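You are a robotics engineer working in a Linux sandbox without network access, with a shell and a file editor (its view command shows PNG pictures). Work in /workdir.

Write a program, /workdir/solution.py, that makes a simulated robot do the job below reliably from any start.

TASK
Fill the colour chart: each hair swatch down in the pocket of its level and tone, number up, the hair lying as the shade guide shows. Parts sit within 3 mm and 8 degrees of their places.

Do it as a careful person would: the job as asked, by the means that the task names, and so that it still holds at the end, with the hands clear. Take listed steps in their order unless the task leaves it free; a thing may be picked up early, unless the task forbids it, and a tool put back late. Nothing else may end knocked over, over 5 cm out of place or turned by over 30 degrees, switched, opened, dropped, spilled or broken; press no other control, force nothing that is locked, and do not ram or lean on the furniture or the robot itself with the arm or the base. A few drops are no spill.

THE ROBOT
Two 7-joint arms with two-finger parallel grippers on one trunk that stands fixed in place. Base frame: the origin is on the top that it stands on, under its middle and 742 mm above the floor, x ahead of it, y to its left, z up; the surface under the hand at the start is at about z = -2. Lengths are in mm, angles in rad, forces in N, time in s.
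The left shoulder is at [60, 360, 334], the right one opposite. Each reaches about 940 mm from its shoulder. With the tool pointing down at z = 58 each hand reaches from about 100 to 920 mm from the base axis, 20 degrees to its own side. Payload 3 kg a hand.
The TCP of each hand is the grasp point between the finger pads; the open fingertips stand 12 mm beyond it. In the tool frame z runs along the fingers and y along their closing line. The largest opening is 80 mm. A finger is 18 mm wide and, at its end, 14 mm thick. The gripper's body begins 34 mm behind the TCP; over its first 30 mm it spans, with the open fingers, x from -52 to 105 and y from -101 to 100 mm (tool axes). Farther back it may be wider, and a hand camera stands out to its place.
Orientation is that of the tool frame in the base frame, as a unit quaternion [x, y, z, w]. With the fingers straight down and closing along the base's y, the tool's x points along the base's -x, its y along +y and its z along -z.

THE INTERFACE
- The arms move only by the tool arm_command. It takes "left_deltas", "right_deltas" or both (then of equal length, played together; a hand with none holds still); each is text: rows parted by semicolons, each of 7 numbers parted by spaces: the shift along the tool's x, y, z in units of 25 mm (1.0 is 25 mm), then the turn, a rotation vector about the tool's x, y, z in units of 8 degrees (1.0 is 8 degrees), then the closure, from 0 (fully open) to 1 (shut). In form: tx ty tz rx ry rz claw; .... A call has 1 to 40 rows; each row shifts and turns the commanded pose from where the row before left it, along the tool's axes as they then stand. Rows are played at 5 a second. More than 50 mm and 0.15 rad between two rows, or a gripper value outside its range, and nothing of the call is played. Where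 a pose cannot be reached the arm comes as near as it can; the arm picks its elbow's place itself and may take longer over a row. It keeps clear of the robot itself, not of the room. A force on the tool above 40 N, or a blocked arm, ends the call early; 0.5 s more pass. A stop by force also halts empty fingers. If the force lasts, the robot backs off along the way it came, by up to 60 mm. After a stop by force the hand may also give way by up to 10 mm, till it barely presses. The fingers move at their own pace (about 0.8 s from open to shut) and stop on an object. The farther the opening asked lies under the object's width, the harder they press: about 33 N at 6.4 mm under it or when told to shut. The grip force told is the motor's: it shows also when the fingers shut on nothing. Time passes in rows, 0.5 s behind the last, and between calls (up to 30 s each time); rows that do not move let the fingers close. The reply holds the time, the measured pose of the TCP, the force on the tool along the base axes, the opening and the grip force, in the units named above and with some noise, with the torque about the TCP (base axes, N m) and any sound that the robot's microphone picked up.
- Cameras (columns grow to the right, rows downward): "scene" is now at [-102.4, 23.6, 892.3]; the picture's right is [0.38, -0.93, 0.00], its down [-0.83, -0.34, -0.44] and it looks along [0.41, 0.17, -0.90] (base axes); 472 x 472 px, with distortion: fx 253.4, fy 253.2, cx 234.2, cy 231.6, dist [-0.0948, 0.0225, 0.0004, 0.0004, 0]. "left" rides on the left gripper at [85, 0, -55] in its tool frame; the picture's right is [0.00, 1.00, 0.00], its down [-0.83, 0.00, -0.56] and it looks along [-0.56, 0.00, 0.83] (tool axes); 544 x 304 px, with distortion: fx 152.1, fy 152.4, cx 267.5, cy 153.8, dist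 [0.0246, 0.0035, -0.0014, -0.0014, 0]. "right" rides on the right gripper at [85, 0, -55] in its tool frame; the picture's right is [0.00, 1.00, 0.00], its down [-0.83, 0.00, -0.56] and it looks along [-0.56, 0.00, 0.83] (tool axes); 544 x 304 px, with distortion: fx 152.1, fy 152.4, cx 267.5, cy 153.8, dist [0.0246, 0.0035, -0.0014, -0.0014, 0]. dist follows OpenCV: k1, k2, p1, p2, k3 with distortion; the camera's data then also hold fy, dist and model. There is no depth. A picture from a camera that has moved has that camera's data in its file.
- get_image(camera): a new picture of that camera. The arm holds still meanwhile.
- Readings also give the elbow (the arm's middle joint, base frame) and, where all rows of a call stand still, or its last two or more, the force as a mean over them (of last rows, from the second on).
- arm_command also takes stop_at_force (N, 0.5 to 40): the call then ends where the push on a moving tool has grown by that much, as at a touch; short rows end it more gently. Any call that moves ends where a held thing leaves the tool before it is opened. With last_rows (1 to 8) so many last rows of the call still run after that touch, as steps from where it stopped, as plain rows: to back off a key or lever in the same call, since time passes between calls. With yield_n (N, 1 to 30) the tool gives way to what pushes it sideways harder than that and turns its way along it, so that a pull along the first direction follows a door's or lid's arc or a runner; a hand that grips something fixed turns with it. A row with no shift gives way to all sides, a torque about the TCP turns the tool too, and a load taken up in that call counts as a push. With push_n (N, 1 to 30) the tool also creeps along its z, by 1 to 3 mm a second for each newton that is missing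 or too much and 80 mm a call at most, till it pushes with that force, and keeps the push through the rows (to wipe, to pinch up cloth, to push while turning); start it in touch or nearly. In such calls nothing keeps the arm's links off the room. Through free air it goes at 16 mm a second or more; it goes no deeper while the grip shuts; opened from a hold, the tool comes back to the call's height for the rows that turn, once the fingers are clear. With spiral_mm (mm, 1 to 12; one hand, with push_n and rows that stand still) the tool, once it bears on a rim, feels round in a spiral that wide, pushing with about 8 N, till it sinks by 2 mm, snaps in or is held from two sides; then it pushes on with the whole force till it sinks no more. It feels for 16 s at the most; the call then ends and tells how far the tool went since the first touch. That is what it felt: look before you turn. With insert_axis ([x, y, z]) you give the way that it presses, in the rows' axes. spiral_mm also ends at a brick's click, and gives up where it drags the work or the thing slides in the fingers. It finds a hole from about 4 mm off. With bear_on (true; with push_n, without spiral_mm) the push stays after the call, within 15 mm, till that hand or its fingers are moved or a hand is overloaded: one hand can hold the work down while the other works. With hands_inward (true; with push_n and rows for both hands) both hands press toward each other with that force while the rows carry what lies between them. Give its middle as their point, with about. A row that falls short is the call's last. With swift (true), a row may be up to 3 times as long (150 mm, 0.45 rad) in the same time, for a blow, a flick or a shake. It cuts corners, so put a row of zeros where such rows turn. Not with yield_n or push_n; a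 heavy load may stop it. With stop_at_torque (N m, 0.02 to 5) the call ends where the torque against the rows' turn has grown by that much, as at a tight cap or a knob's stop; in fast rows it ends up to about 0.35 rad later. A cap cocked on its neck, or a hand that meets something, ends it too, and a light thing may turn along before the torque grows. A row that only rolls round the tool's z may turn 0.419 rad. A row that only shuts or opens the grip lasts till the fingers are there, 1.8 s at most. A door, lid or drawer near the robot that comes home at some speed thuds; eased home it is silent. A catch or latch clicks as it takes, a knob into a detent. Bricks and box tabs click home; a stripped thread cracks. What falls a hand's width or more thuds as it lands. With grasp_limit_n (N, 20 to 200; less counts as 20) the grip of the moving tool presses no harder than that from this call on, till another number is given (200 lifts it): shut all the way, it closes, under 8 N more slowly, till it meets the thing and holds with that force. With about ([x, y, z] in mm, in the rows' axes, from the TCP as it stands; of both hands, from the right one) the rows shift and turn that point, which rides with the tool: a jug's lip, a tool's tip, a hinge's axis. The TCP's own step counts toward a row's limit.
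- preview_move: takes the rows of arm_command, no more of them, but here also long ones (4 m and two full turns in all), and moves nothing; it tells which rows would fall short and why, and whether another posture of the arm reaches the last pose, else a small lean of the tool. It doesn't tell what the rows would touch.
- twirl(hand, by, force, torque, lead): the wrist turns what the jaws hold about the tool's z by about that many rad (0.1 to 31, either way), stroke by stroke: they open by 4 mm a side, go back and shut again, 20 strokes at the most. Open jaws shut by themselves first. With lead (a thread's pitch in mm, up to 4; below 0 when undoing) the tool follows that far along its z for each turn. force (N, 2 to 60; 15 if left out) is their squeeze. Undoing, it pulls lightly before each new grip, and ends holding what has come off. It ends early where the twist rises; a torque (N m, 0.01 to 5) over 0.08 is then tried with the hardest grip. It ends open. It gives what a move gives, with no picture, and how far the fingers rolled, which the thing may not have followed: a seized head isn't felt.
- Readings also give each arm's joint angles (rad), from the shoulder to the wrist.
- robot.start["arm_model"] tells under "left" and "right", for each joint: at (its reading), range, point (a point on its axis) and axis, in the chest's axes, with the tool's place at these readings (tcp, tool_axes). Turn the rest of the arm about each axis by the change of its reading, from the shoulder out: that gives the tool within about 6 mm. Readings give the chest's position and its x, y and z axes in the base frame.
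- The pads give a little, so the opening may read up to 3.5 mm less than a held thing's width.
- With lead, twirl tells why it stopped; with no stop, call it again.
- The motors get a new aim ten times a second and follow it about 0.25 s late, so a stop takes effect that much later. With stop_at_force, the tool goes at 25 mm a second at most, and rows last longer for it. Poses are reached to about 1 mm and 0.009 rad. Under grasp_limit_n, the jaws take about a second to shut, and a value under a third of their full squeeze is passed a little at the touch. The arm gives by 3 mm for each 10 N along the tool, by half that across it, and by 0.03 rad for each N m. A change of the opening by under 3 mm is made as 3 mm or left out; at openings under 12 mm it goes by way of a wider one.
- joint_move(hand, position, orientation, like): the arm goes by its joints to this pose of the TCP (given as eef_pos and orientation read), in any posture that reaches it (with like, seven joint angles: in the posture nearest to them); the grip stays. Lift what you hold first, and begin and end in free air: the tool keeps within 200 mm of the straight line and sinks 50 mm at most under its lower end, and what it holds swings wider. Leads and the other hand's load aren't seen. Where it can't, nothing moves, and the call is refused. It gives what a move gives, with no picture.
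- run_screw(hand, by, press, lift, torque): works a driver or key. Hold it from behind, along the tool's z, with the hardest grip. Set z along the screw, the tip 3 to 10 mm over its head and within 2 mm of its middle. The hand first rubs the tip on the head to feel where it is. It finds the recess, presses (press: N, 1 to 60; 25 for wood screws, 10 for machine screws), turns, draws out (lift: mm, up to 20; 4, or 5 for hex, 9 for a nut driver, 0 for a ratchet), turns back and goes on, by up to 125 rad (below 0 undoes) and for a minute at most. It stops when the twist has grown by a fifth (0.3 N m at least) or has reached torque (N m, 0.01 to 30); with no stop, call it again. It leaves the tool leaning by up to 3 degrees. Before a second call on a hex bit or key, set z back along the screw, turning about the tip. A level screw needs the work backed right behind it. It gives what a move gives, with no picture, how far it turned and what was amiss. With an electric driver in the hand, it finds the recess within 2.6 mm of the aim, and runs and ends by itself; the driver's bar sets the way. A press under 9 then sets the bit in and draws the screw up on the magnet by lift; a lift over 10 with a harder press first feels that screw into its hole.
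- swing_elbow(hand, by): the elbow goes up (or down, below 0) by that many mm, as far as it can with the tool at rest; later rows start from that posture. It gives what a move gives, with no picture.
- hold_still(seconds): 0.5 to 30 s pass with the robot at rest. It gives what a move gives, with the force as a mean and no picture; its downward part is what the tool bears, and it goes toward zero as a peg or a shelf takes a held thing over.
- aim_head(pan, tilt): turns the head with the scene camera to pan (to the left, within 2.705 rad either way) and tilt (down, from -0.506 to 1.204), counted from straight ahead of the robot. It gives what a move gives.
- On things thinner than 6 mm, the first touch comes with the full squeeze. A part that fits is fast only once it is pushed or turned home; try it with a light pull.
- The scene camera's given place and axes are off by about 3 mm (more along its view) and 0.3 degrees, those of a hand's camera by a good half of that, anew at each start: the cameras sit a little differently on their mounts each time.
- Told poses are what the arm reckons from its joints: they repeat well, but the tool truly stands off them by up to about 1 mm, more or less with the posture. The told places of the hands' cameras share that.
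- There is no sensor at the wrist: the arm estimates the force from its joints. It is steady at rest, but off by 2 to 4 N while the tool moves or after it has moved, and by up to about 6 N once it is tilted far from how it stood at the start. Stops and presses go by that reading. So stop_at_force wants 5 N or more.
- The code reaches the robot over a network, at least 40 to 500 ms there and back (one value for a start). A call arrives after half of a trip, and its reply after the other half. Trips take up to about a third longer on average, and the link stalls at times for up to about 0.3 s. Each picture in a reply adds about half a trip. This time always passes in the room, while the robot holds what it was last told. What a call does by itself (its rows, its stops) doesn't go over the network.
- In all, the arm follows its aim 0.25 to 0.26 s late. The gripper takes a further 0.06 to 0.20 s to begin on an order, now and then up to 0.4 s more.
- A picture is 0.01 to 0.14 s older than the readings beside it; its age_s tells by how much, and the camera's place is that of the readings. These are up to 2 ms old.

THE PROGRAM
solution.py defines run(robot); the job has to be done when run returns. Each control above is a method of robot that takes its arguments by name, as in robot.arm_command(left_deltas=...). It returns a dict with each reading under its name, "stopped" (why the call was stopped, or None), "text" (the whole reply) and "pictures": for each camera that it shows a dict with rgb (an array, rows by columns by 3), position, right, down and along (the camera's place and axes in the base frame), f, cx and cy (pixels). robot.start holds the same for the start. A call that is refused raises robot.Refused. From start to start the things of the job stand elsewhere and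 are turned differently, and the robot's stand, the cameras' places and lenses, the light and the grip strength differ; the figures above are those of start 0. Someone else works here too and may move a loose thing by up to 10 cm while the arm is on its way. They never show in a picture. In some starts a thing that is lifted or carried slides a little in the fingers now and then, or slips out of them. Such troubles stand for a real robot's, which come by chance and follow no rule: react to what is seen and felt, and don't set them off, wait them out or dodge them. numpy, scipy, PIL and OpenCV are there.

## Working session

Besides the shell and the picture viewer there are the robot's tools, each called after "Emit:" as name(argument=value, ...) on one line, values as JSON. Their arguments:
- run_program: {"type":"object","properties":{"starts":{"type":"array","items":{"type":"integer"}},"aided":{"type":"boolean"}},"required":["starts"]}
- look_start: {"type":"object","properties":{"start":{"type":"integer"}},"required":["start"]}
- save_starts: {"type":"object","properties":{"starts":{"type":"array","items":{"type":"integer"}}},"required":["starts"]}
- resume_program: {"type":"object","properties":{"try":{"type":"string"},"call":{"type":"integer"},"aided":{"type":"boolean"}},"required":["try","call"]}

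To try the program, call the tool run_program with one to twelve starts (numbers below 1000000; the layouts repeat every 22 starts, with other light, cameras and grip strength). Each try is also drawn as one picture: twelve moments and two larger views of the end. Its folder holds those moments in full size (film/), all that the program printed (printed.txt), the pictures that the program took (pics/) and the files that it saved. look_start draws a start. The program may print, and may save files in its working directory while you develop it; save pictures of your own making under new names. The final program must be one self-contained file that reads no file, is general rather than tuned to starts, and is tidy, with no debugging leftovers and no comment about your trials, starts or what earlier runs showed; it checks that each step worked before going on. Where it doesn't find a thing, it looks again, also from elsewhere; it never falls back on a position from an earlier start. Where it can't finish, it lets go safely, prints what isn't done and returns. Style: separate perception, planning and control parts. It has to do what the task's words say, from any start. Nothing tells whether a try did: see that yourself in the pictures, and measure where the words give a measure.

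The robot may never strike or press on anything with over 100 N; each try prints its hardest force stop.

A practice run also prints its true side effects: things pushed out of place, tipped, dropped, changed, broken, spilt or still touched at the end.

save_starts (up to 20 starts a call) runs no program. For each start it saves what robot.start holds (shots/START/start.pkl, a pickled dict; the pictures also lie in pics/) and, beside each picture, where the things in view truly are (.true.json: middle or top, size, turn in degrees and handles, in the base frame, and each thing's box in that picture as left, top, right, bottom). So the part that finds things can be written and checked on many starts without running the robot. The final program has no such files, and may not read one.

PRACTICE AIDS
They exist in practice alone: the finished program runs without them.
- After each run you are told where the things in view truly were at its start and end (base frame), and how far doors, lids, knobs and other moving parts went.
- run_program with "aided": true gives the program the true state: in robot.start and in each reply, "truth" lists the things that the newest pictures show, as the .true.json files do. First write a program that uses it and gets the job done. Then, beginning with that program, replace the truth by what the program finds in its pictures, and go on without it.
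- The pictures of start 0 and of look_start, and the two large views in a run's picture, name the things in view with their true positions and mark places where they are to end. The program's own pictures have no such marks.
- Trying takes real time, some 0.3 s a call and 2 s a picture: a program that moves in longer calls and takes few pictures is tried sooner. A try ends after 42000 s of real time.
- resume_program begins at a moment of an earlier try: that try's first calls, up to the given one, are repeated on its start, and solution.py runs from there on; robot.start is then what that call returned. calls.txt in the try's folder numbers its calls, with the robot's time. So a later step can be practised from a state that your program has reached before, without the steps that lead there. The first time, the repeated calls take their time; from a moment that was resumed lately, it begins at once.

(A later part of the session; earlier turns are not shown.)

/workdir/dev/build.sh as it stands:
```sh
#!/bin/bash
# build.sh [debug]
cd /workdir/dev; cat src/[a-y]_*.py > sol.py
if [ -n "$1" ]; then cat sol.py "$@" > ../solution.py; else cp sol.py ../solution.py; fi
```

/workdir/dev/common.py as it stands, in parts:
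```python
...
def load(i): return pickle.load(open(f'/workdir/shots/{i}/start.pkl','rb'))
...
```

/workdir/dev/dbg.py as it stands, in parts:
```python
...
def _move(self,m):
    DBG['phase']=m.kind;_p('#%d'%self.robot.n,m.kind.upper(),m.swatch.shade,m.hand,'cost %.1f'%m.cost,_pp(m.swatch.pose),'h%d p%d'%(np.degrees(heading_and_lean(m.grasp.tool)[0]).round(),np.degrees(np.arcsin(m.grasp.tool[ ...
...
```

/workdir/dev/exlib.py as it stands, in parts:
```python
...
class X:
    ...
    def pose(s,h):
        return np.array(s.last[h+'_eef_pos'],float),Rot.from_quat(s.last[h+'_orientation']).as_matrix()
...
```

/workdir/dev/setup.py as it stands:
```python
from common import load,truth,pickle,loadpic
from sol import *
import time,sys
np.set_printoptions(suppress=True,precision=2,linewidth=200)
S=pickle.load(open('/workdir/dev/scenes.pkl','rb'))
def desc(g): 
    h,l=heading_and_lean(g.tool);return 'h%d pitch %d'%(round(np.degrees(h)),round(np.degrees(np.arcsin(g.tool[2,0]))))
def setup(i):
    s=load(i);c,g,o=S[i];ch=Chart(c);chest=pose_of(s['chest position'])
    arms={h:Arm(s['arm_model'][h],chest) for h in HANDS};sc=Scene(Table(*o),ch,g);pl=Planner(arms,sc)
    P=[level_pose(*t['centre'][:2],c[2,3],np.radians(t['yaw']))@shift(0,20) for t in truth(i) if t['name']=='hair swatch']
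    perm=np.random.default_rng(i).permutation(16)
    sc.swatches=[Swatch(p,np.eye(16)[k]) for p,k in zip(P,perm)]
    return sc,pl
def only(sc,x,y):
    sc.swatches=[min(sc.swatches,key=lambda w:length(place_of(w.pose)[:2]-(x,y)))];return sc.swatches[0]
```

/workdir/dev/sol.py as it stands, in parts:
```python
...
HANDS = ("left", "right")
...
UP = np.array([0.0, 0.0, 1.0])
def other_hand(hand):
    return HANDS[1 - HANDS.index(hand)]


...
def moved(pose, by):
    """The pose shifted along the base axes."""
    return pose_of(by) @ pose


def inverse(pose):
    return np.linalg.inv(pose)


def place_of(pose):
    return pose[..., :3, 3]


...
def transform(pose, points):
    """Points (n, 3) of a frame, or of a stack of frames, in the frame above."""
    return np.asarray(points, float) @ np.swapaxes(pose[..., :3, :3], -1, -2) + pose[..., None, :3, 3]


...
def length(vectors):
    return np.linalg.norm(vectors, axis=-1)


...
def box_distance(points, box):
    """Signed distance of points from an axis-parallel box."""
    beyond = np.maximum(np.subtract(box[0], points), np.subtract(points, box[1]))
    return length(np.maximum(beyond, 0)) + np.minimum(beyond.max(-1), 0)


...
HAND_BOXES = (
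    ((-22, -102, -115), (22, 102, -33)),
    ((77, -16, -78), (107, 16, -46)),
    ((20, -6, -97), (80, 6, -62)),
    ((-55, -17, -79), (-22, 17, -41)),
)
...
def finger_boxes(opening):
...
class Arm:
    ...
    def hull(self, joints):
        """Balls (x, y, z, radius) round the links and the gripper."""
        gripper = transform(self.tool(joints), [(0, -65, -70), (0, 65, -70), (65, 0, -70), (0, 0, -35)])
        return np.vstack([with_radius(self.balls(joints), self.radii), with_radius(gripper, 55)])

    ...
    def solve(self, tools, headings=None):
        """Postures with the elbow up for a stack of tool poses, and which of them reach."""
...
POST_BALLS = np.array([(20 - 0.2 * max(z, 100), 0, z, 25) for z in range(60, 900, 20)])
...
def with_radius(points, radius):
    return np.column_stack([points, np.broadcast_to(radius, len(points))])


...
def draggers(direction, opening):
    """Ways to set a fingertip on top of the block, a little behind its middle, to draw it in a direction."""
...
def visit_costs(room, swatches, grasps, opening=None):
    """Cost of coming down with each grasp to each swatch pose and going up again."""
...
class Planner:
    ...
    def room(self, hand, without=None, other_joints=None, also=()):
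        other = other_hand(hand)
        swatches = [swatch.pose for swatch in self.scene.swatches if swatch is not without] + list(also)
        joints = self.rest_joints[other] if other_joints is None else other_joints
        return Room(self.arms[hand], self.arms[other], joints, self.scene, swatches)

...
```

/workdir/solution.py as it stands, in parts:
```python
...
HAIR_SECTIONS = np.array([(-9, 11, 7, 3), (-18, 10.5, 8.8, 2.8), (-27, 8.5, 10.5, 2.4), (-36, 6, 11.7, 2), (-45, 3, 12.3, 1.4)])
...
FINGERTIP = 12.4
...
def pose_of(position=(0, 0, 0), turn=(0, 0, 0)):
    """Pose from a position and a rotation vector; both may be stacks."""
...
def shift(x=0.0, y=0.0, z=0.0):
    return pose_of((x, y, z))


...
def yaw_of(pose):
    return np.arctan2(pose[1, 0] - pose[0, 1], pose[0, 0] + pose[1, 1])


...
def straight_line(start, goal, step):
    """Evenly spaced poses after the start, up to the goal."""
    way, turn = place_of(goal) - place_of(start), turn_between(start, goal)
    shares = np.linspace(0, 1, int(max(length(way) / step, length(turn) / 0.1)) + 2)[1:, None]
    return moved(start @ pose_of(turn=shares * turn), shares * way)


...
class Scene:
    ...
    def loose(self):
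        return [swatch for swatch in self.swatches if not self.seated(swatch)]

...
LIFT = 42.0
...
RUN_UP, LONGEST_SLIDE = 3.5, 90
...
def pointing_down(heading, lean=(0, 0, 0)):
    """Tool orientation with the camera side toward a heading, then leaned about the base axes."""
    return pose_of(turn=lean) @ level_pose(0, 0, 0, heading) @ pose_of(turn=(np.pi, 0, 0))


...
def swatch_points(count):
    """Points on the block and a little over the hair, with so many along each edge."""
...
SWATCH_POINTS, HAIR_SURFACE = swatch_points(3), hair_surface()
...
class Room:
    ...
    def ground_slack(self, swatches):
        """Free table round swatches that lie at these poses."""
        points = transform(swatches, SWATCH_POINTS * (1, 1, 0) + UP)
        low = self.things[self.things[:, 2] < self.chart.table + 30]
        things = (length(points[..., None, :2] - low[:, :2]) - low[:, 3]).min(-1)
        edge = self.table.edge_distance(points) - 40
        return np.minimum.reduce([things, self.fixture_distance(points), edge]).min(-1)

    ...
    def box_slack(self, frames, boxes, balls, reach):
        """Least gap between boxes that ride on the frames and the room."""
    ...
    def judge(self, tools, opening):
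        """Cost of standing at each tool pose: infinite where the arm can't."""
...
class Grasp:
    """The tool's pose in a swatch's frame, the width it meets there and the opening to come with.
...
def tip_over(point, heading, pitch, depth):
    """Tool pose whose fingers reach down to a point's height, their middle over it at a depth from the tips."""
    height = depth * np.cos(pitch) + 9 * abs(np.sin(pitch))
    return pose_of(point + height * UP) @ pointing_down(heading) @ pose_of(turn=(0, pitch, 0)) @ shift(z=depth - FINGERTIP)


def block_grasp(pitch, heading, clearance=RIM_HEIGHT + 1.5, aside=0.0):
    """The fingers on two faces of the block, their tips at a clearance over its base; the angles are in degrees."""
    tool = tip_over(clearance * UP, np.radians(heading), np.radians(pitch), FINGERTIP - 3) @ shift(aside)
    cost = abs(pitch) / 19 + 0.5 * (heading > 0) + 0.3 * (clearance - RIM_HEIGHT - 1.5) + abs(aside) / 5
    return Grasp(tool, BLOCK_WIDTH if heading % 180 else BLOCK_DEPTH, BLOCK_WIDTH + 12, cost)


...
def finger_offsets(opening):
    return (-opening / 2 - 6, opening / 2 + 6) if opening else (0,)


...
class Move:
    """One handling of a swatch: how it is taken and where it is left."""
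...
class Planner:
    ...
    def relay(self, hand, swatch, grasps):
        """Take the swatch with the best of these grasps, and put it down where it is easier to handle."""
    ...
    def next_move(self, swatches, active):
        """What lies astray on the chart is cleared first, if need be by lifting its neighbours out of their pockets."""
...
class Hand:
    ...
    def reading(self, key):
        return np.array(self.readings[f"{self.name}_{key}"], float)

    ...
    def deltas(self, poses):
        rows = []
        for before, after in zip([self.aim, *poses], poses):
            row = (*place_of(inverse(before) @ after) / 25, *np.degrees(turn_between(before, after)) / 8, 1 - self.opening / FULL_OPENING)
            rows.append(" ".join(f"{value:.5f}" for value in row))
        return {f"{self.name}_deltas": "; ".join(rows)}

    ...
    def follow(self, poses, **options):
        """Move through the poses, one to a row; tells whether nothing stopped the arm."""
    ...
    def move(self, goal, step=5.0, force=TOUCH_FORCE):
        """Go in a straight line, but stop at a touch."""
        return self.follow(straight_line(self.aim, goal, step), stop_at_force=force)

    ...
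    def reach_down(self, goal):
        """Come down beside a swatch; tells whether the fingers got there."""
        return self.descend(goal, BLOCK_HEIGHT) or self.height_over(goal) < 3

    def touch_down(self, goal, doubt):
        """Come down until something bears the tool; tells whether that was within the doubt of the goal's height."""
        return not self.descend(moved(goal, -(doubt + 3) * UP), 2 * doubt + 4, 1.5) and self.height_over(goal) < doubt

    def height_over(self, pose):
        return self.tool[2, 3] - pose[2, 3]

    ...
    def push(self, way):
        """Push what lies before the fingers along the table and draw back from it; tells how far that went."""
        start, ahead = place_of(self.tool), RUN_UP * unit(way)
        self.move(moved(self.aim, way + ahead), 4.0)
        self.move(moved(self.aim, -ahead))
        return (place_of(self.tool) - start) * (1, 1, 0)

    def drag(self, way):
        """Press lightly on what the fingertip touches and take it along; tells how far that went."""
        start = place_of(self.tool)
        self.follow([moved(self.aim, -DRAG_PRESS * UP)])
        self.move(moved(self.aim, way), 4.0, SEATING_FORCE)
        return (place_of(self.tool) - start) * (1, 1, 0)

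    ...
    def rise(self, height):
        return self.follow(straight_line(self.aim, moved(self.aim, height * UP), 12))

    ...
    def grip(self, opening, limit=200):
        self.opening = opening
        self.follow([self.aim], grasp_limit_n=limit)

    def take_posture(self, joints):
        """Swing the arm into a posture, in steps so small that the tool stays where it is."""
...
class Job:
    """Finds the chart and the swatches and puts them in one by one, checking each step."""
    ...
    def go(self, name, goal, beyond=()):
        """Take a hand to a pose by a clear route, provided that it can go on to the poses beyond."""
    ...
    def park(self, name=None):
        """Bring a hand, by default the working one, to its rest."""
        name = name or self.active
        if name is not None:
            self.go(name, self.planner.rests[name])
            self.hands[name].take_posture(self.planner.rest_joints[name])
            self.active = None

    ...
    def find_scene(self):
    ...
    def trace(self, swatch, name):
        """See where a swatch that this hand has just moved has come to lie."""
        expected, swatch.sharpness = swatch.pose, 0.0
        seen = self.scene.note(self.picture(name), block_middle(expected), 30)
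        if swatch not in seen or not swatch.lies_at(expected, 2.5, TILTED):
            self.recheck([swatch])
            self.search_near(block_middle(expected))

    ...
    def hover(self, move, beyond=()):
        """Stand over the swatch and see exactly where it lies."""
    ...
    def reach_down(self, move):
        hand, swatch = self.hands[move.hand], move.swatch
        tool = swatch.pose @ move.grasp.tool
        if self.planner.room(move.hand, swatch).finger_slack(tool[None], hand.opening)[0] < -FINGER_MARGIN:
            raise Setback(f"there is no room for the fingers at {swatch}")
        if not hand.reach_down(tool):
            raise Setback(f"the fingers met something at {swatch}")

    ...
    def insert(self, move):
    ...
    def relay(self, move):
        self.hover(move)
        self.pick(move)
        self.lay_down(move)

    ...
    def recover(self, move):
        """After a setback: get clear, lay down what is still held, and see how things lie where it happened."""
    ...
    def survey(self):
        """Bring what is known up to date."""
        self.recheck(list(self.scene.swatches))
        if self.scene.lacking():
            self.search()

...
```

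```bash
cd /workdir/dev; cat ex8.py; cat footfit.py; ls /workdir/runs/ | tr '\n' ' '; ls /workdir/runs/018_start42 /workdir/runs/018_start42/film; grep -il 'hair' ex*.py
```

```text
import re,pickle,time
def run(robot):
    np.set_printoptions(suppress=True,precision=2,linewidth=200)
    job=Job(robot);job.take_in(next(job.overviews()))
    for h in HANDS: job.park(h)
    seed=int(abs(robot.start['pictures']['scene']['position'][0])*1000)%1000
    rng=np.random.default_rng(seed);log=[];t0=time.time()
    for name,c,angs,d0 in (('right',(60,360),(10,-30,-60,-90),235),('left',(60,-360),(0,45,80),235),('left',(60,360),(-30,-70),300),('right',(0,0),(-90,-60,-30,0),200)):
      hand=job.hands[name];arm=job.arms[name];room=job.planner.room(name)
      for a in np.radians(angs)+rng.uniform(-.1,.1):
        u=np.array([np.cos(a),np.sin(a),0]);p=np.array([*c,0])+d0*u
        for hd0 in (0,120,-120):
            T=moved(pointing_down(a+np.radians(hd0)),p+70*UP);hand.opening=80
            try:
                if np.isinf(room.judge(T[None],80)[0]): continue
                job.go(name,T);hand.take_posture(arm.solve(T[None])[0][0])
            except Setback: continue
            for k in range(9 if hd0==0 else 5):
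                hd=hd0+rng.uniform(-60,60);pitch=rng.uniform(-30,5) if hd0==0 else rng.uniform(-5,50);z=rng.choice([12,25,40,70])
                low=moved(pointing_down(a+np.radians(hd))@pose_of(turn=(0,np.radians(pitch),0)),p+z*UP)
                line=np.array([moved(low,-d*u) for d in np.arange(0,d0-30,2.)])
                hs=room.box_slack(line,HAND_BOXES,np.vstack([room.robot,room.own_foot]),190)
                if hs[0]<0: continue
                i=np.argmax(hs<0) if (hs<0).any() else len(line)-1;fine=line[max(i-20,0):i+12]
                rows=np.vstack([straight_line(hand.aim,low,200)[::-3][::-1][-6:],fine])
                t=robot.preview_move(**hand.deltas(rows))['text']
                log.append((name,c,a,hd,pitch,z,hand.aim,hand.joints,job.hands[other_hand(name)].joints,rows,len(rows)-len(fine),t))
    job.park();print(len(log),time.time()-t0)
    pickle.dump((log,dict(robot.start,pictures=None)),open('probe.pkl','wb'))
from setup import *
import re
D=[]
for st in (16,4):
    log,s=pickle.load(open(f'../runs/014_start{st}/probe.pkl','rb'))
    arms={h:Arm(s['arm_model'][h],pose_of(s['chest position'])) for h in HANDS}
    for name,c,a,hd,pitch,z,aim,q,qo,rows,n0,t in log:
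        m=re.search(r'short: row ([\d, ]+)\(',t)
        bad=[int(x)-1 for x in m.group(1).split(',')] if m else []
        why=re.findall(r'\(row \d+: ([^;]*);',t)
        k=bad[0] if bad else None
        D.append(dict(name=name,c=c,a=a,hd=hd,pitch=pitch,z=z,rows=rows,n0=n0,k=k,why=why,J=arms[name].track(q,np.repeat(rows,2,0))[1::2],arm=arms[name],other=arms[other_hand(name)],qo=qo))
if __name__=='__main__':
  for d in D:
    c=np.array(d['c']);k=d['k'];T=d['rows'][-1 if k is None else k];arm=d['arm']
    own=length(arm.shoulder[:2]-c)<5
    balls=POST_BALLS if not c.any() else (arm if own else d['other']).foot
    loc=transform(inverse(T),balls[:,:3]);g=[(box_distance(loc,b)-balls[:,3]).min() for b in HAND_BOXES]+[min((box_distance(loc,b)-balls[:,3]).min() for b in finger_boxes(80))]
    B=arm.balls(d['J'][-1 if k is None else k]);w=arm.links>=4
    g+=[(length(B[w,None]-balls[:,:3])-balls[:,3]-arm.radii[w,None]).min()]
    d['g']=np.array(g);d['own']=own
  for key in ('other','own','post'):
    E=[d for d in D if ('post' if not any(d['c']) else 'own' if d['own'] else 'other')==key]
    print(key,len(E),'early',sum(d['k'] is not None and d['k']<=d['n0'] for d in E),'never',sum(d['k'] is None for d in E))
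    for part in range(6):
        F=[d for d in E if d['g'].argmin()==part and (d['k'] is None or d['k']>d['n0'])]
        print(' part',part,' '.join('(%d %d %d z%d:%s%d)'%(np.degrees(d['a'])*(-1 if d['c'][1]>0 else 1),d['hd'],d['pitch'],d['z'],'<' if d['k'] is None else '' if 'body' in str(d['why']) else '?',d['g'].min()) for d in sorted(F,key=lambda d:d['g'].min())))
002_start0 004_start4 005_start4 006_start4 007_start4 008_start15 009_start4 010_start4 011_start2 011_start25 011_start38 011_start4 012_start16 013_start0 013_start14 013_start15 013_start20 013_start25 013_start38 013_start4 013_start9 014_start16 014_start4 015_start12 015_start16 015_start18 015_start2 015_start21 015_start3 015_start4 016_start12 016_start2 016_start3 016_start4 017_start12 017_start3 018_start0 018_start25 018_start31 018_start35 018_start36 018_start37 018_start40 018_start42 /workdir/runs/018_start42:
calls.txt
film
film.png
log.pkl
pics
printed.txt
solution.py

/workdir/runs/018_start42/film:
00_0s.png
01_40s.png
02_88s.png
03_147s.png
04_236s.png
05_360s.png
06_592s.png
07_739s.png
08_927s.png
09_1143s.png
10_1420s.png
11_1733s.png
ex10.py
ex11.py
ex3.py
ex9.py
```

View /workdir/runs/018_start42/film.png

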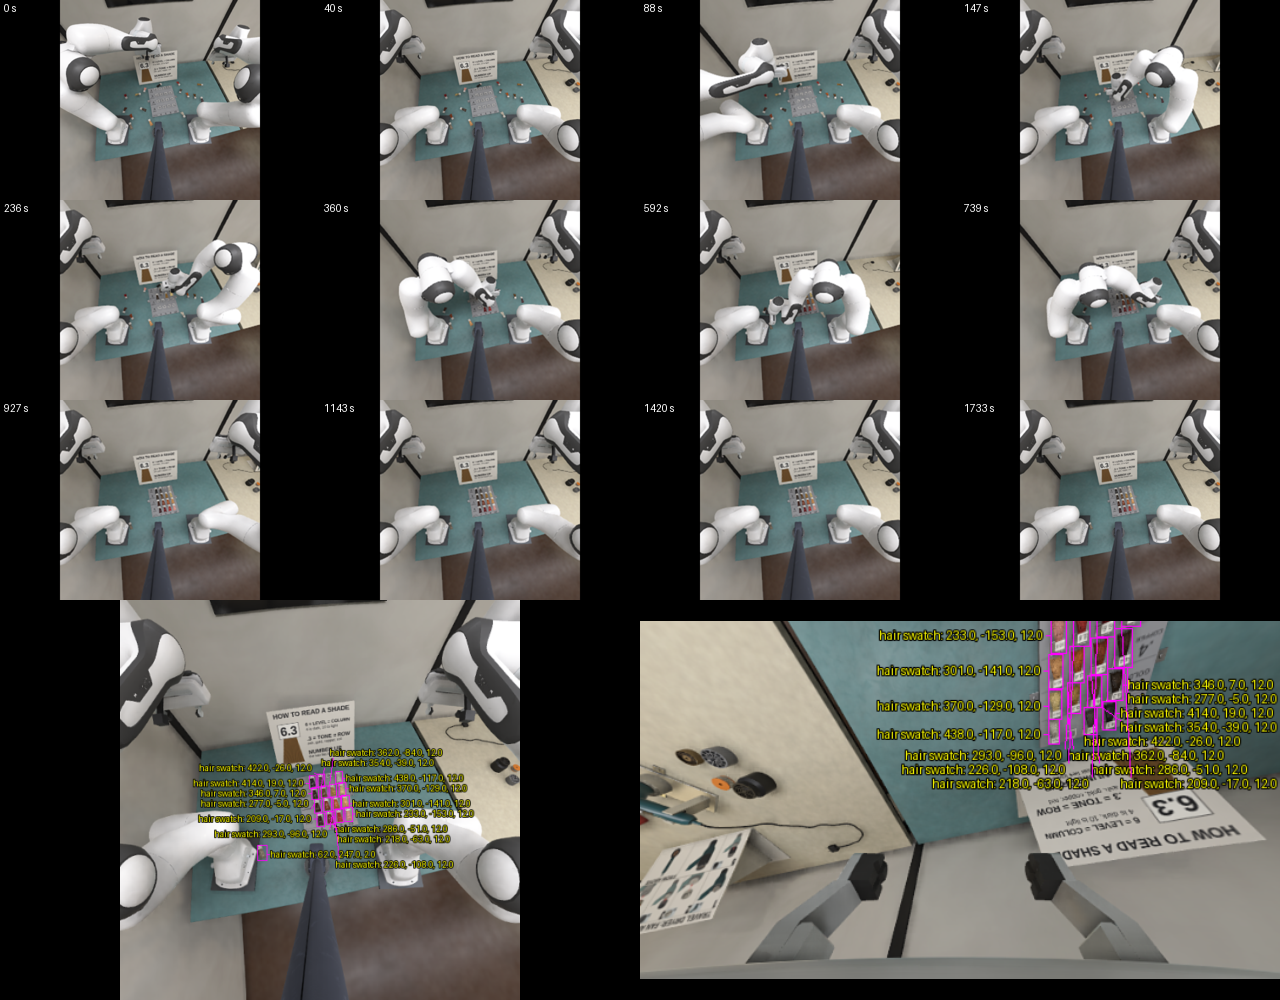

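```bash
cd /workdir/dev; export OMP_NUM_THREADS=1; python3 footfit.py 2>&1 | cut -c1-1500; grep -n -i -B2 -A12 hair ex3.py | head -60; grep -i -A6 hair /workdir/runs/00[5-7]_start4/printed.txt | cut -c1-250 | head -30
```

```text
other 155 early 13 never 6
 part 0 (49 128 0 z40:<-9) (44 60 16 z40:9) (35 -58 -28 z40:10) (26 57 -16 z25:10) (44 115 28 z25:10) (65 62 23 z25:11) (26 61 40 z40:11) (26 59 -12 z12:11) (44 -117 21 z25:11) (65 131 9 z70:12) (35 66 7 z25:12) (44 -58 -27 z25:12) (44 58 -3 z40:12) (49 105 25 z70:13) (35 -59 4 z70:?13) (49 51 -17 z12:13) (35 -63 21 z40:13) (44 42 -11 z70:13) (26 56 -9 z12:13) (65 -49 -2 z12:13) (65 -113 11 z12:14) (56 99 44 z40:14) (65 59 -13 z25:14) (35 -125 0 z12:14) (35 -96 40 z40:14) (56 -63 22 z40:14) (44 -70 14 z40:14) (49 -47 -20 z70:15) (56 112 10 z70:15) (35 65 44 z40:15) (44 62 0 z25:15) (56 -42 -10 z70:15) (65 -133 0 z40:16) (26 -101 16 z70:16) (56 -47 -3 z25:16) (49 -67 47 z40:16) (49 43 0 z70:?16) (35 56 3 z70:16) (26 69 10 z70:16) (49 -76 0 z40:17) (26 75 29 z25:17) (49 99 5 z25:18) (44 -72 30 z70:18) (65 96 11 z40:18) (35 88 22 z40:19) (35 88 11 z70:19) (56 -92 22 z40:19) (65 82 3 z12:20) (49 -84 48 z70:20) (56 -70 49 z70:23)
 part 1 (35 -156 31 z70:<-14) (49 170 34 z70:<-14) (26 -171 23 z70:<-13) (26 -168 47 z70:-4) (44 -143 28 z70:-3) (26 -152 47 z40:10) (65 -174 37 z12:11) (44 176 37 z12:11) (49 177 41 z12:11) (65 -152 26 z12:11) (65 -167 15 z70:11) (26 142 17 z70:12) (56 -157 28 z40:12) (56 149 37 z40:12) (56 140 23 z40:16) (49 -137 16 z70:16) (44 -168 11 z25:18) (56 139 5 z40:18) (56 -135 39 z40:20) (49 -146 -3 z25:20) (35 -173 2 z40:22) (65 172 0 z12:23)
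 part 2 
 part 3 (35 12 -20 z12:16) (26 11 -19 z25:16) (65 31 -18 z40:16) (49 8 -21 z25:16) (44 30 -21 z70:16) (56 -6 -22 z12:17) (65 19 -28 z40:17) (49 14 -16 z25:17) (44 17 -26 z70:17) (65 -7 -2 z40:?17) (56 25 -27 z70:17) (35 -12 -21 z40:17) (65 37 -19 z40:17) (56 9 -23 z40:18) (49 -9 -19 z70:18) (35 34 -18 z40:18) (35 -13 0 z70:?18) (56 0 -13 z70:19) (44 0 0 z40:19) (35 14 -9 z70:19) (35 -8 -20 z70:?19) (44 -33 -13 z70:19) (56 9 -9 z40:19) (49 -3 -28 z25:19) (65 -7 -6 z40:19) (44 18 -8 z70:19) (49 -9 1 z12:19) (56 -23 -16 z40:19) (56 34 -17 z40:20) (49 -14 3 z70:?26) (26 34 1 z12:29) (65 -9 2 z70:?42)
 part 4 (35 136 41 z12:12)
 part 5 (0 20 1 z12:-46) (-4 36 -7 z12:?-45) (0 11 1 z70:?-42) (-4 3 -5 z70:?-42) (-4 -54 1 z70:?-40) (0 54 3 z12:-38) (0 -21 -5 z25:-36) (4 54 4 z12:?-34) (0 18 -7 z70:?-33) (4 18 -3 z70:?-31) (0 -20 -13 z70:?-30) (0 49 -4 z25:-30) (-4 -114 0 z12:-28) (4 -27 -4 z25:-28) (4 49 -3 z70:?-24) (-4 -97 1 z70:?-20) (-4 -43 -16 z70:?-19) (4 146 -3 z70:?-19) (0 170 -2 z12:?-18) (4 108 12 z25:-18) (0 22 -16 z70:?-17) (26 0 4 z70:<-17) (4 108 16 z25:-16) (4 -25 -19 z70:?-15) (44 0 3 z70:<-14) (-4 -164 5 z12:-13) (-4 -19 -21 z40:-11) (4 0 -19 z40:?-10) (0 40 -22 z70:?-9) (4 42 -20 z70:?-5) (26 -37 4 z40:-1) (4 -58 1 z40:0) (-4 -36 -27 z70:?1) (44 70 43 z40:14) (26 -139 22 z40:16) (26 11 -11 z40:17) (26 -25 -7 z12:18)
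own 0 early 0 never 0
 part 0 
 part 1 
 part 2 
 part 3 
 part 4 
 part 5 
post 26 early 0 never 10
 part 0 (5 -95 23 z70:<-4) (3 -90 47 z70:<-3) (3 -48 2 z70:<0) (5 -121 0 z70:<3) (3 -99 38 z12:13)
 part 1 (5 -158 32 z12:<-5) (5 -155 31 z12:<-3) (3 -147 32 z40:3)
 part 2 
 part 3 
 part 4 
 part 5 (5 -43 -11 z25:-49) (5 -7 -14 z40:<-42) (3 -4 -17 z40:<-35) (5 37 -12 z70:<-32) (5 13 -8 z12:-31) (5 23 -14 z25:-29) (5 9 -17 z25:-27) (3 32 -8 z25:-22) (5 35 -19 z25:-21) (3 37 -8 z25:-18) (5 28 -23 z12:-18) (3 -42 0 z25:-17) (5 33 -5 z12:-12) (5 -126 25 z70:-6) (3 -161 15 z12:-5) (3 45 -25 z12:-3) (3 37 -2 z70:<0) (3 50 -2 z40:8)
17-    x.pic(h)
18-    go(c+[0,0,55],C); go(b+[0,0,40],D); go(b+[0,0,-3],D,3,stop_at_force=5); x.grip(h,40); go(b+[0,0,40],D)
19:    print('hair grip'); m=b+[0,-30,-3]
20-    go(m+[0,0,40],D); go(m,D); x.grip(h,0,grasp_limit_n=20); go(m+[0,0,40],D); x.pic(h); go(m,D); x.grip(h,40); go(m+[0,0,40],D)
21-    print('roll grip'); Dr=D@T(15,'x')
22-    go(b+[0,0,40],D); go(b+[0,0,40],Dr); go(b+[0,0,1],Dr,stop_at_force=6); x.grip(h,0); go(b+[0,0,40],Dr); x.pic(h); go(b+[0,0,40],D); go(b-[0,0,4],D,3,stop_at_force=5); x.grip(h,80); go(b+[0,0,40],D)
23-    print('end grip'); m=b+[0,-20,-6]; E=down(np.pi)
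24-    go(m+[0,0,40],E); go(m,E,stop_at_force=6); x.pic(h); x.grip(h,0); go(m+[0,0,40],E); x.pic(h); go(m,E,stop_at_force=5); x.grip(h,80); go(m+[0,0,60],E)
25-    print('touch'); x.grip(h,0)
26-    go((300,-190,30),E); go((300,-190,0),E,1.5,stop_at_force=5); go((300,-190,50),E)
27-    go((330,-40,50),E); go((330,-40,30),E); go((330,-40,5),E,1.5,stop_at_force=5); go((330,-40,150),E)
28-    go((200,0,150),down(-1.5)); go((75,0,150),down(0)); go((75,0,90),down(0),3,stop_at_force=5); go((200,0,150),down(0))
/workdir/runs/006_start4/printed.txt:hair grip
/workdir/runs/006_start4/printed.txt-[ 339.3 -265.    52. ] err [-0.5  0.2 -0.6] z 51.4 F [-0.6, 0.4, -0.1] 57.7 None
/workdir/runs/006_start4/printed.txt-[ 339.3 -265.    12. ] err [ 0.1 -0.5 -0.3] z 11.7 F [-0.8, -0.4, 1.3] 58.5 None
/workdir/runs/006_start4/printed.txt-grip 0 17.5 20.4 60.5 None [339.3, -265.2, 14.5] [0.9, -1.0, 9.3]
/workdir/runs/006_start4/printed.txt-[ 339.3 -265.    52. ] err [-0.4 -0.6 -0.6] z 51.4 F [-0.5, -0.6, 0.0] 61.6 stopped in row 1 (right hand): the held thing left the tool; the commanded pose is now the measured one
/workdir/runs/006_start4/printed.txt-[ 339.3 -265.    12. ] err [ 0.5 -0.5  6.8] z 18.8 F [-0.8, 0.0, 4.7] 62.8 stopped in row 1 (right hand): the force on the tool passed its limit at 170 N (the readings are from after the stop); the commanded pose 
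/workdir/runs/006_start4/printed.txt-grip 40 39.9 0.1 64.0 None [341.3, -264.6, 19.0] [-0.2, -0.7, 0.3]
```

```bash
cd /workdir/dev; export OMP_NUM_THREADS=1; cat > gaps.py <<'EOF'
from setup import *
def gaps(arm,other,qo,T,q,op=80):
    G={}
    B=arm.balls(q);sets={'post':POST_BALLS,'ofoot':other.foot,'foot':arm.foot,'oarm':other.hull(qo),'upper':with_radius(B[:6],arm.radii[:6]),'fore':with_radius(B[8:15],arm.radii[8:15])}
    for k,balls in sets.items():
        loc=transform(inverse(T),balls[:,:3])
        for n,b in zip(('body','cam','brk','box'),HAND_BOXES): g=box_distance(loc,b)-balls[:,3];G[n+'-'+k+str(g.argmin())]=g.min()
        G['fing-'+k]=min((box_distance(loc,b)-balls[:,3]).min() for b in finger_boxes(op))
        if k!='fore':
            g=length(B[11:,None]-balls[:,:3])-balls[:,3]-arm.radii[11:,None];i,j=np.unravel_index(g.argmin(),g.shape);G['ball%d-%s%d'%(i+11,k,j)]=g.min()
    return ' '.join('%s:%d'%kv for kv in sorted(G.items(),key=lambda kv:kv[1])[:5])
if __name__=='__main__':
  for L,xy,cands in ((20,(80,253),[(-160,52)]),(15,(170,358),[(100,52),(40,52),(-100,-35)])):
    sc,pl=setup(L);sw=only(sc,*xy)
    for h in HANDS:
      arm=pl.arms[h];o=other_hand(h)
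      for g in draggers(0.,80):
        if desc(g) in ['h%d pitch %d'%c for c in cands] and np.isfinite(visit_costs(pl.room(h,sw),sw.pose,[g])).all():
          for z in (0,42,70):
            T=moved(sw.pose@g.tool,z*UP);q=arm.solve(T[None])[0][0];print(L,h,desc(g),place_of(T).round(),q,gaps(arm,pl.arms[o],pl.rest_joints[o],T,q))
  print(arm.low,arm.high)
EOF
python3 gaps.py
```

```text
20 left h-160 pitch 52 [ 47. 224.  30.] [ 1.24  0.28  0.08  2.92  0.43  0.85 -0.01] fing-foot:13 cam-foot4:25 body-foot2:30 ball14-post8:42 brk-foot4:52
20 left h-160 pitch 52 [ 47. 224.  72.] [1.29 0.08 0.01 2.97 0.39 1.   0.05] fing-foot:12 cam-foot6:25 body-foot3:30 brk-foot5:53 ball14-post10:53
20 left h-160 pitch 52 [ 47. 224. 100.] [ 1.3  -0.06 -0.01  2.98  0.35  1.1   0.09] fing-foot:12 cam-foot7:26 body-foot4:30 brk-foot6:52 ball14-post11:59
20 right h-160 pitch 52 [ 47. 224.  30.] [ 0.71  1.05  0.56  2.16 -0.98 -0.47 -3.47] fing-ofoot:13 ball14-post2:16 cam-ofoot4:25 body-ofoot2:30 body-fore6:44
20 right h-160 pitch 52 [ 47. 224.  72.] [ 0.61  0.97  0.67  2.24 -0.96 -0.4  -3.47] fing-ofoot:12 ball14-post4:24 cam-ofoot6:25 body-ofoot3:30 body-fore6:44
20 right h-160 pitch 52 [ 47. 224. 100.] [ 0.53  0.93  0.76  2.28 -0.93 -0.35 -3.49] fing-ofoot:12 cam-ofoot7:26 ball14-post5:28 body-ofoot4:30 body-fore6:43
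15 left h100 pitch 52 [200. 318.  23.] [-0.17  0.32  0.1   2.89  0.48  0.83 -0.01] fing-foot:19 body-foot2:30 cam-foot4:35 brk-fore5:55 body-fore6:57
15 left h100 pitch 52 [200. 318.  65.] [-0.11  0.12  0.02  2.95  0.45  0.97  0.05] fing-foot:19 body-foot3:29 cam-foot5:36 brk-fore5:55 body-fore5:58
15 left h100 pitch 52 [200. 318.  93.] [-0.09 -0.02 -0.01  2.97  0.41  1.08  0.09] fing-foot:19 body-foot4:29 cam-foot6:36 brk-fore5:55 body-fore5:57
15 left h40 pitch 52 [197. 393.  23.] [ 0.17  0.32 -0.09  2.89 -0.4   0.83  0.  ] fing-foot:19 cam-foot4:29 body-foot2:39 brk-fore5:55 body-fore5:58
15 left h40 pitch 52 [197. 393.  65.] [ 0.11  0.12 -0.02  2.94 -0.37  0.98 -0.04] fing-foot:20 cam-foot5:30 body-foot3:38 brk-fore5:55 body-fore6:56
15 left h40 pitch 52 [197. 393.  93.] [ 0.1  -0.01  0.    2.97 -0.34  1.08 -0.08] fing-foot:20 cam-foot6:29 body-foot4:38 body-fore6:54 brk-fore5:55
15 right h40 pitch 52 [197. 393.  23.] [0.98 1.2  0.41 1.18 0.71 0.88 1.12] fing-ofoot:19 cam-ofoot4:29 body-fore5:38 body-ofoot2:39 brk-ofoot4:58
15 right h40 pitch 52 [197. 393.  65.] [0.98 1.1  0.39 1.25 0.74 0.9  1.14] fing-ofoot:20 cam-ofoot5:30 body-fore5:38 body-ofoot3:38 brk-ofoot5:57
15 right h40 pitch 52 [197. 393.  93.] [0.98 1.04 0.38 1.28 0.76 0.92 1.16] fing-ofoot:20 cam-ofoot6:29 body-fore5:37 body-ofoot4:38 brk-ofoot6:57
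15 right h-100 pitch -35 [181. 310.  23.] [ 1.14  1.04  0.18  1.28  0.39  1.18 -2.31] fing-ofoot:16 box-ofoot2:25 ball14-ofoot8:25 body-ofoot2:30 ball12-oarm0:40
15 right h-100 pitch -35 [181. 310.  65.] [ 1.14  0.96  0.17  1.32  0.41  1.23 -2.3 ] fing-ofoot:17 box-ofoot4:24 ball14-ofoot9:27 body-ofoot3:29 ball14-oarm0:30
15 right h-100 pitch -35 [181. 310.  93.] [ 1.14  0.9   0.16  1.33  0.41  1.26 -2.29] fing-ofoot:17 box-ofoot5:24 ball14-oarm0:27 body-ofoot4:29 ball14-ofoot9:33
[-2.8  -1.67 -2.8   0.16 -2.8  -0.52 -3.59] [2.8  1.67 2.8  2.98 2.8  3.06 2.02]
```

```bash
cd /workdir/dev
cat > ex12.py <<'EOF'


import re
def probe(job,robot,rng):
    log=[]
    for name,c,angs in (('right',(60,360),(5,-40,-80)),('left',(60,360),(35,0,-45,-85)),('left',(60,-360),(0,85))):
      hand=job.hands[name];arm=job.arms[name];room=job.planner.room(name)
      for a in np.radians(angs):
        u=np.array([np.cos(a),np.sin(a),0]);C=np.array([*c,0])
        def tool(r,hd,pitch,side,z): return moved(pointing_down(a+np.radians(hd))@pose_of(turn=(0,np.radians(pitch),0)),C+r*u+z*UP)@shift(9*np.sign(pitch),side,-FINGERTIP)
        for hd0,p0 in ((180,48),(160,48),(200,48),(0,-30),(20,-30),(-20,-30)):
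            T=tool(175,hd0,p0,0,65);hand.opening=80
            try:
                if np.isinf(room.judge(T[None],80)[0]): continue
                job.go(name,T);hand.take_posture(arm.solve(T[None])[0][0])
            except Setback: continue
            for k in range(6):
                skew=rng.uniform(-12,12);side=rng.choice([-46,46]);pitch=p0+rng.uniform(-4,6);z=rng.choice([5,15,50])
                line=np.array([tool(r,hd0+skew,pitch,side,z) for r in np.arange(175,60,-1.5)])
                hs=room.box_slack(line,list(HAND_BOXES)+finger_boxes(80),np.vstack([room.robot,room.own_foot]),190) if 0 else np.min([(box_distance(transform(inverse(line),job.arms['left' if c[1]>0 else 'right'].foot[:10,:3]),b)-79).min(1) for b in list(HAND_BOXES)+finger_boxes(80)],0)
                i=np.argmax(hs<16);fine=line[max(i-20,0):i+18]
                rows=np.vstack([line[:1],fine]);t=robot.preview_move(**hand.deltas(rows))['text']
                log.append((name,c,a,hd0+skew,pitch,z,hand.aim,hand.joints,job.hands[other_hand(name)].joints,rows,1,t))
    job.park();pickle.dump((log,dict(robot.start,pictures=None)),open('probe.pkl','wb'))
def _run(robot):
    job=Job(robot);job.find_scene();key=round(robot.start['pictures']['scene']['position'][0],1)
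    rng=np.random.default_rng(int(abs(key)*10));sc,pl=job.scene,job.planner
    if abs(key-PROBE_KEY)<.06: return probe(job,robot,rng)
    job.survey()
    for k in range(6):
        m=pl.next_move(sc.swatches,job.active)
        try: job.insert(m)
        except Setback: job.recover(m)
    n=0;name=job.active
    for k in range(20000):
        if n>=45: break
        kind=('hair','tug','hair','push','hair','tug','relay')[n%7];sw=sc.loose()[rng.integers(len(sc.loose()))]
        if not sw.level: continue
        if k%200==199: name=other_hand(name)
        d=rng.uniform(-np.pi,np.pi);op=int(rng.choice([0,80,80]));hd=rng.uniform(-180,180);y=0;mode=rng.integers(2)
        if kind=='hair':
            y=rng.choice([-19,-25,-31]);p=rng.choice([0,-20,-33,-33,30,44,52,52]);z=np.interp(-y,-HAIR_SECTIONS[:,0],HAIR_SECTIONS[:,1]+HAIR_SECTIONS[:,3])
            g=Grasp(moved(pointing_down(np.radians(hd)),(0,y,z))@pose_of(turn=(0,np.radians(p),0))@shift(9*np.sign(p),rng.choice(finger_offsets(op)),-FINGERTIP),0,op,0)
            if min(box_distance(transform(inverse(moved(g.tool,-3*UP)),swatch_points(9)[:162]),b).min() for b in finger_boxes(op))<1: continue
        elif kind=='tug':
            y=rng.choice([-14,-20,-26]);p=rng.choice([0,-15,-29,30,44]);hd=rng.choice([-90,90])+rng.choice([0,0,-20,20])
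            g=Grasp(tip_over(np.array([0,y,2]),np.radians(hd),np.radians(p),4),19,36,0,6)
        elif kind=='push':
            p=rng.choice([-29,46]);ahead=np.array([np.cos(d),np.sin(d),0]);hd=np.degrees(d)+rng.choice([-90,90])+rng.choice([0,-25,25,-45,45])
            tools=moved(tip_over(np.array([0,-10,2]),np.radians(hd),np.radians(p),6.4)@shift(y=rng.choice(finger_offsets(op))),-np.arange(15,90,1.5)[:,None]*ahead)
            local=transform(inverse(tools),np.vstack([swatch_points(5)*(1,1,s) for s in (.3,1)]))
            ok=np.min([box_distance(local,b).min(1) for b in finger_boxes(op)],0)>RUN_UP
            if not ok.any(): continue
            g=Grasp(tools[ok][0],0,op,0)
        else:
            p=rng.choice([32,44]);hd=rng.choice([-90,-110,-70,0,180]);g=block_grasp(p,hd,14.5 if hd%180==0 else 4);g.opening=38
        room=pl.room(name,sw);lane=sw.pose@pose_of(np.arange(0,70,20)[:,None]*(np.cos(d),np.sin(d),0))
        if room.ground_slack(lane).min()<12 or visit_costs(room,lane,[g]).max()>2: continue
        if min(box_distance(transform(inverse(g.tool),SWATCH_POINTS),b).min() for b in HAND_BOXES)<3: continue
        m=Move(0,kind,sw,name,g,lane[-1]);n+=1;hand=job.hands[name];info='';_move(job,m)
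        try:
            if kind=='relay': start=sw.pose;job.relay(m)
            else:
                way=place_of(m.target)-place_of(sw.pose);job.hover(m,[m.target@g.tool]);start=sw.pose
                if kind=='push': job.reach_down(m);went=hand.push(way)
                elif kind=='tug':
                    job.reach_down(m);hand.grip(0,20);info='w%.1f F%.0f'%(hand.width,hand.reading('ft_force')[2]);s=place_of(hand.tool)
                    hand.move(moved(hand.aim,way),4.,12);went=(place_of(hand.tool)-s)*(1,1,0);info+=' w%.1f'%hand.width;hand.grip(36)
                else:
                    hand.touch_down(start@g.tool,5);info='mode%d dz%.1f'%(mode,hand.height_over(start@g.tool))
                    if mode:
                        s=place_of(hand.tool);hand.follow(np.vstack([[hand.aim]*3,straight_line(hand.aim,moved(hand.aim,way),4)]),push_n=8,insert_axis=(-hand.aim[2,:3]).tolist());hand.aim=hand.tool;went=(place_of(hand.tool)-s)*(1,1,0)
                    else: went=hand.drag(way)
                    info+=' dz%.1f F%.0f'%(hand.height_over(start@g.tool),hand.reading('ft_force')[2])
                sw.pose=moved(start,went);hand.rise(LIFT);job.trace(sw,name)
            now=[w for w in sc.swatches if w.shade==sw.shade]
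            if now:
                e=inverse(start)@now[0].pose;v=transform(e,[(0,-15,0)])[0]-(0,-15,0)
                r='went %.0f aside %.0f turn %.0f'%(v[0]*np.cos(d)+v[1]*np.sin(d),-v[0]*np.sin(d)+v[1]*np.cos(d),np.degrees(yaw_of(e)))
            else: r='LOST'
        except Setback as e: r=str(e);job.recover(m)
        print('R',kind,'y%d p%d h%d op%d d%d'%(y,p,hd,g.opening,np.degrees(d)),info,r)
EOF
python3 - <<'EOF'
from common import load
print('PROBE_KEY=%.1f'%load(16)['pictures']['scene']['position'][0],file=open('key.py','w'))
for i in (16,3,4,2): print(load(i)['pictures']['scene']['position'][0])
EOF
./build.sh dbg.py key.py ex12.py; python3 -c "import ast;ast.parse(open('/workdir/solution.py').read())"
```

```text
-97.9
-98.1
-104.1
-98.0
```

Emit:
run_program(starts=[16,3,4], aided=true)

```text
start 16: the program ran to its end; ended at 232 s after 243 calls; force stops 0; side effects: none; picture: runs/019_start16/film.png
truly, at the start (base frame, mm): hair swatch middle [500.0, -89.0, 5.0], turned 141.0 degrees; hair swatch middle [397.0, -135.0, 5.0], turned 60.0 degrees; hair swatch middle [301.0, 398.0, 5.0], turned -140.0 degrees; hair swatch middle [189.0, -283.0, 5.0], turned -96.0 degrees; hair swatch middle [415.0, 508.0, 5.0], turned -169.0 degrees; hair swatch middle [208.0, -183.0, 5.0], turned 53.0 degrees; hair swatch middle [465.0, -200.0, 5.0], turned 88.0 degrees; hair swatch middle [557.0, 274.0, 5.0], turned 71.0 degrees; hair swatch middle [370.0, 391.0, 5.0], turned 9.0 degrees; hair swatch middle [146.0, 239.0, 5.0], turned 162.0 degrees; hair swatch middle [325.0, -346.0, 5.0], turned 20.0 degrees; hair swatch middle [311.0, -90.0, 5.0], turned 114.0 degrees; hair swatch middle [471.0, 274.0, 5.0], turned 4.0 degrees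; hair swatch middle [167.0, -13.0, 5.0], turned -36.0 degrees; hair swatch middle [371.0, 292.0, 5.0], turned -78.0 degrees; shade guide middle [700.0, 65.0, 129.0], turned -94.0 degrees
truly, at the end (base frame, mm): hair swatch middle [500.0, -89.0, 5.0], turned 141.0 degrees; hair swatch middle [397.0, -135.0, 5.0], turned 60.0 degrees; hair swatch middle [301.0, 398.0, 5.0], turned -140.0 degrees; hair swatch middle [189.0, -283.0, 5.0], turned -96.0 degrees; hair swatch middle [415.0, 508.0, 5.0], turned -169.0 degrees; hair swatch middle [208.0, -183.0, 5.0], turned 53.0 degrees; hair swatch middle [465.0, -200.0, 5.0], turned 88.0 degrees; hair swatch middle [557.0, 274.0, 5.0], turned 71.0 degrees; hair swatch middle [370.0, 391.0, 5.0], turned 9.0 degrees; hair swatch middle [146.0, 239.0, 5.0], turned 162.0 degrees; hair swatch middle [325.0, -346.0, 5.0], turned 20.0 degrees; hair swatch middle [311.0, -90.0, 5.0], turned 114.0 degrees; hair swatch middle [471.0, 274.0, 5.0], turned 4.0 degrees; hair swatch middle [167.0, -13.0, 5.0], turned -36.0 degrees; hair swatch middle [371.0, 292.0, 5.0], turned -78.0 degrees
 no clear posture reaches the last pose from here)
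 229.1    posture left [366.8 391.5 493.1] -0.232 -> -0.124 -0.12 
 230.4    posture left [366.8 391.5 493.1] -0.124 -> -0.005 -0.0 
cpu 10 pics 4
                                                                                                                                                                                                                                                                                                                                                                                                                                                                                                                                                                                                                                                                                                                                                                                                                                                                                                                                                                                                                                                                                                                                                                                                                                                                                                                                                                                                                                                                                                                                                                                                                                                                                                                                                                                                                                                                                                                                                                                                                                                                                                                                                                                                                                                                                                                                             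                                               .

start 3: the program ran to its end; ended at 1605 s after 817 calls; force stops 2, the hardest at 70 N; side effects: none; picture: runs/019_start3/film.png
truly, at the start (base frame, mm): hair swatch middle [249.0, -299.0, 4.0], turned -73.0 degrees; hair swatch middle [519.0, -182.0, 4.0], turned 148.0 degrees; hair swatch middle [294.0, 261.0, 4.0], turned -15.0 degrees; hair swatch middle [405.0, -241.0, 4.0], turned -160.0 degrees; hair swatch middle [164.0, 143.0, 4.0], turned -10.0 degrees; hair swatch middle [415.0, -377.0, 4.0], turned 8.0 degrees; hair swatch middle [412.0, 222.0, 4.0], turned 109.0 degrees; hair swatch middle [235.0, 166.0, 4.0], turned 177.0 degrees; hair swatch middle [386.0, 337.0, 4.0], turned -112.0 degrees; hair swatch middle [491.0, -298.0, 4.0], turned -70.0 degrees; hair swatch middle [116.0, 224.0, 4.0], turned -172.0 degrees; hair swatch middle [310.0, -229.0, 4.0], turned 26.0 degrees; hair swatch middle [484.0, 256.0, 4.0], turned 108.0 degrees; hair swatch middle [328.0, -423.0, 4.0], turned -29.0 degrees; hair swatch middle [258.0, 373.0, 4.0], turned -23.0 degrees; shade guide middle [670.0, 15.0, 128.0], turned -84.0 degrees
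truly, at the end (base frame, mm): hair swatch middle [271.0, -294.0, 4.0], turned -76.0 degrees; hair swatch middle [545.0, -236.0, 4.0], turned 149.0 degrees; hair swatch middle [467.0, -45.0, 14.0], turned -84.0 degrees; hair swatch middle [322.0, -235.0, 6.0], turned -25.0 degrees; hair swatch middle [388.0, 37.0, 14.0], turned -83.0 degrees; hair swatch middle [221.0, -337.0, 4.0], turned 27.0 degrees; hair swatch middle [415.0, -390.0, 4.0], turned 46.0 degrees; hair swatch middle [404.0, -100.0, 14.0], turned -83.0 degrees; hair swatch middle [232.0, 302.0, 4.0], turned 166.0 degrees; hair swatch middle [325.0, -16.0, 14.0], turned -83.0 degrees; hair swatch middle [330.0, -62.0, 14.0], turned -83.0 degrees; hair swatch middle [157.0, 256.0, 4.0], turned -150.0 degrees; hair swatch middle [159.0, -163.0, 4.0], turned 55.0 degrees; hair swatch middle [256.0, -24.0, 14.0], turned -83.0 degrees; hair swatch middle [376.0, -442.0, 4.0], turned -7.0 degrees; hair swatch middle [215.0, 406.0, 4.0], turned -20.0 degrees
603.8    read 8.3(0.99/1.7/2.4) 8.6(0.98/1.8/2.6) 1.2s
1603.8    TRUE [([322.0, -235.0, 6.0], -25.0, 90)]
R hair y-19 p52 h154 op80 d67 mode1 dz1.0 dz-0.1 F9 went 55 aside 3 turn 2
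cpu 207 pics 200
                                                                                                                                                                                                                                                                                                                                                                                                                                                                                                                                                                                                                                                                                                                                                                                                                                                                                                                                                                                                                                                                                                                                                                                                                                                                                                                                                                                                                                                                                                                                                                                                                                                                                                                                                                                                                                                                                                                                                                                                                                                                                                                                                                                                                                                                                                                                                                                            .

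start 4: the program ran to its end; ended at 1252 s after 810 calls; force stops 1, the hardest at 40 N; side effects: none; picture: runs/019_start4/film.png
truly, at the start (base frame, mm): hair swatch middle [519.0, -273.0, 4.0], turned 116.0 degrees; hair swatch middle [444.0, -196.0, 4.0], turned -47.0 degrees; hair swatch middle [401.0, 339.0, 4.0], turned 28.0 degrees; hair swatch middle [339.0, -255.0, 4.0], turned -1.0 degrees; hair swatch middle [439.0, 241.0, 4.0], turned 58.0 degrees; hair swatch middle [415.0, -291.0, 4.0], turned 32.0 degrees; hair swatch middle [145.0, -14.0, 4.0], turned 63.0 degrees; hair swatch middle [169.0, 113.0, 4.0], turned 19.0 degrees; hair swatch middle [260.0, 292.0, 4.0], turned -52.0 degrees; hair swatch middle [552.0, 148.0, 4.0], turned 84.0 degrees; hair swatch middle [151.0, -93.0, 4.0], turned -55.0 degrees; hair swatch middle [524.0, 234.0, 4.0], turned -66.0 degrees; hair swatch middle [235.0, -221.0, 4.0], turned 145.0 degrees; hair swatch middle [254.0, 168.0, 4.0], turned -128.0 degrees; hair swatch middle [297.0, -416.0, 4.0], turned -166.0 degrees; hair swatch middle [588.0, 299.0, 4.0], turned 72.0 degrees
truly, at the end (base frame, mm): hair swatch middle [483.0, 42.0, 14.0], turned -91.0 degrees; hair swatch middle [481.0, -5.0, 14.0], turned -91.0 degrees; hair swatch middle [480.0, -50.0, 14.0], turned -91.0 degrees; hair swatch middle [338.0, -393.0, 4.0], turned 60.0 degrees; hair swatch middle [413.0, 44.0, 14.0], turned -92.0 degrees; hair swatch middle [412.0, -3.0, 14.0], turned -91.0 degrees; hair swatch middle [145.0, -14.0, 4.0], turned 63.0 degrees; hair swatch middle [410.0, -95.0, 14.0], turned -91.0 degrees; hair swatch middle [311.0, 235.0, 4.0], turned 9.0 degrees; hair swatch middle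 [552.0, 148.0, 4.0], turned 84.0 degrees; hair swatch middle [151.0, -93.0, 4.0], turned -55.0 degrees; hair swatch middle [527.0, 191.0, 4.0], turned -89.0 degrees; hair swatch middle [332.0, -248.0, 4.0], turned 101.0 degrees; hair swatch middle [244.0, 177.0, 4.0], turned -154.0 degrees; hair swatch middle [302.0, -493.0, 4.0], turned 176.0 degrees; hair swatch middle [644.0, 460.0, 4.0], turned 98.0 degrees
, -297.8, 56.1] [-0.4, 0.6, -0.3] 80.1
1249.7 #806 look [ 312. -253.    3.] 0 
1252.0    read 4.6(0.99/1.9/6.7) 1.6s
R hair y-31 p44 h-138 op80 d120  the arm was stopped on its way
cpu 185 pics 201
                                                                                                                                                                                                                                                                                                                                                                                                                                                                                                                                                                                                                                                                                                                                                                                                                                                                                                                                                                                                                                                                                                                                                                                                                                                                                                                                                                                                                                                                                                                                                                                                                                                                                                                                                                                                                                                          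                                                                                                                                                                                                                                                                                                                                                                                                                                                                                                                                  .
```

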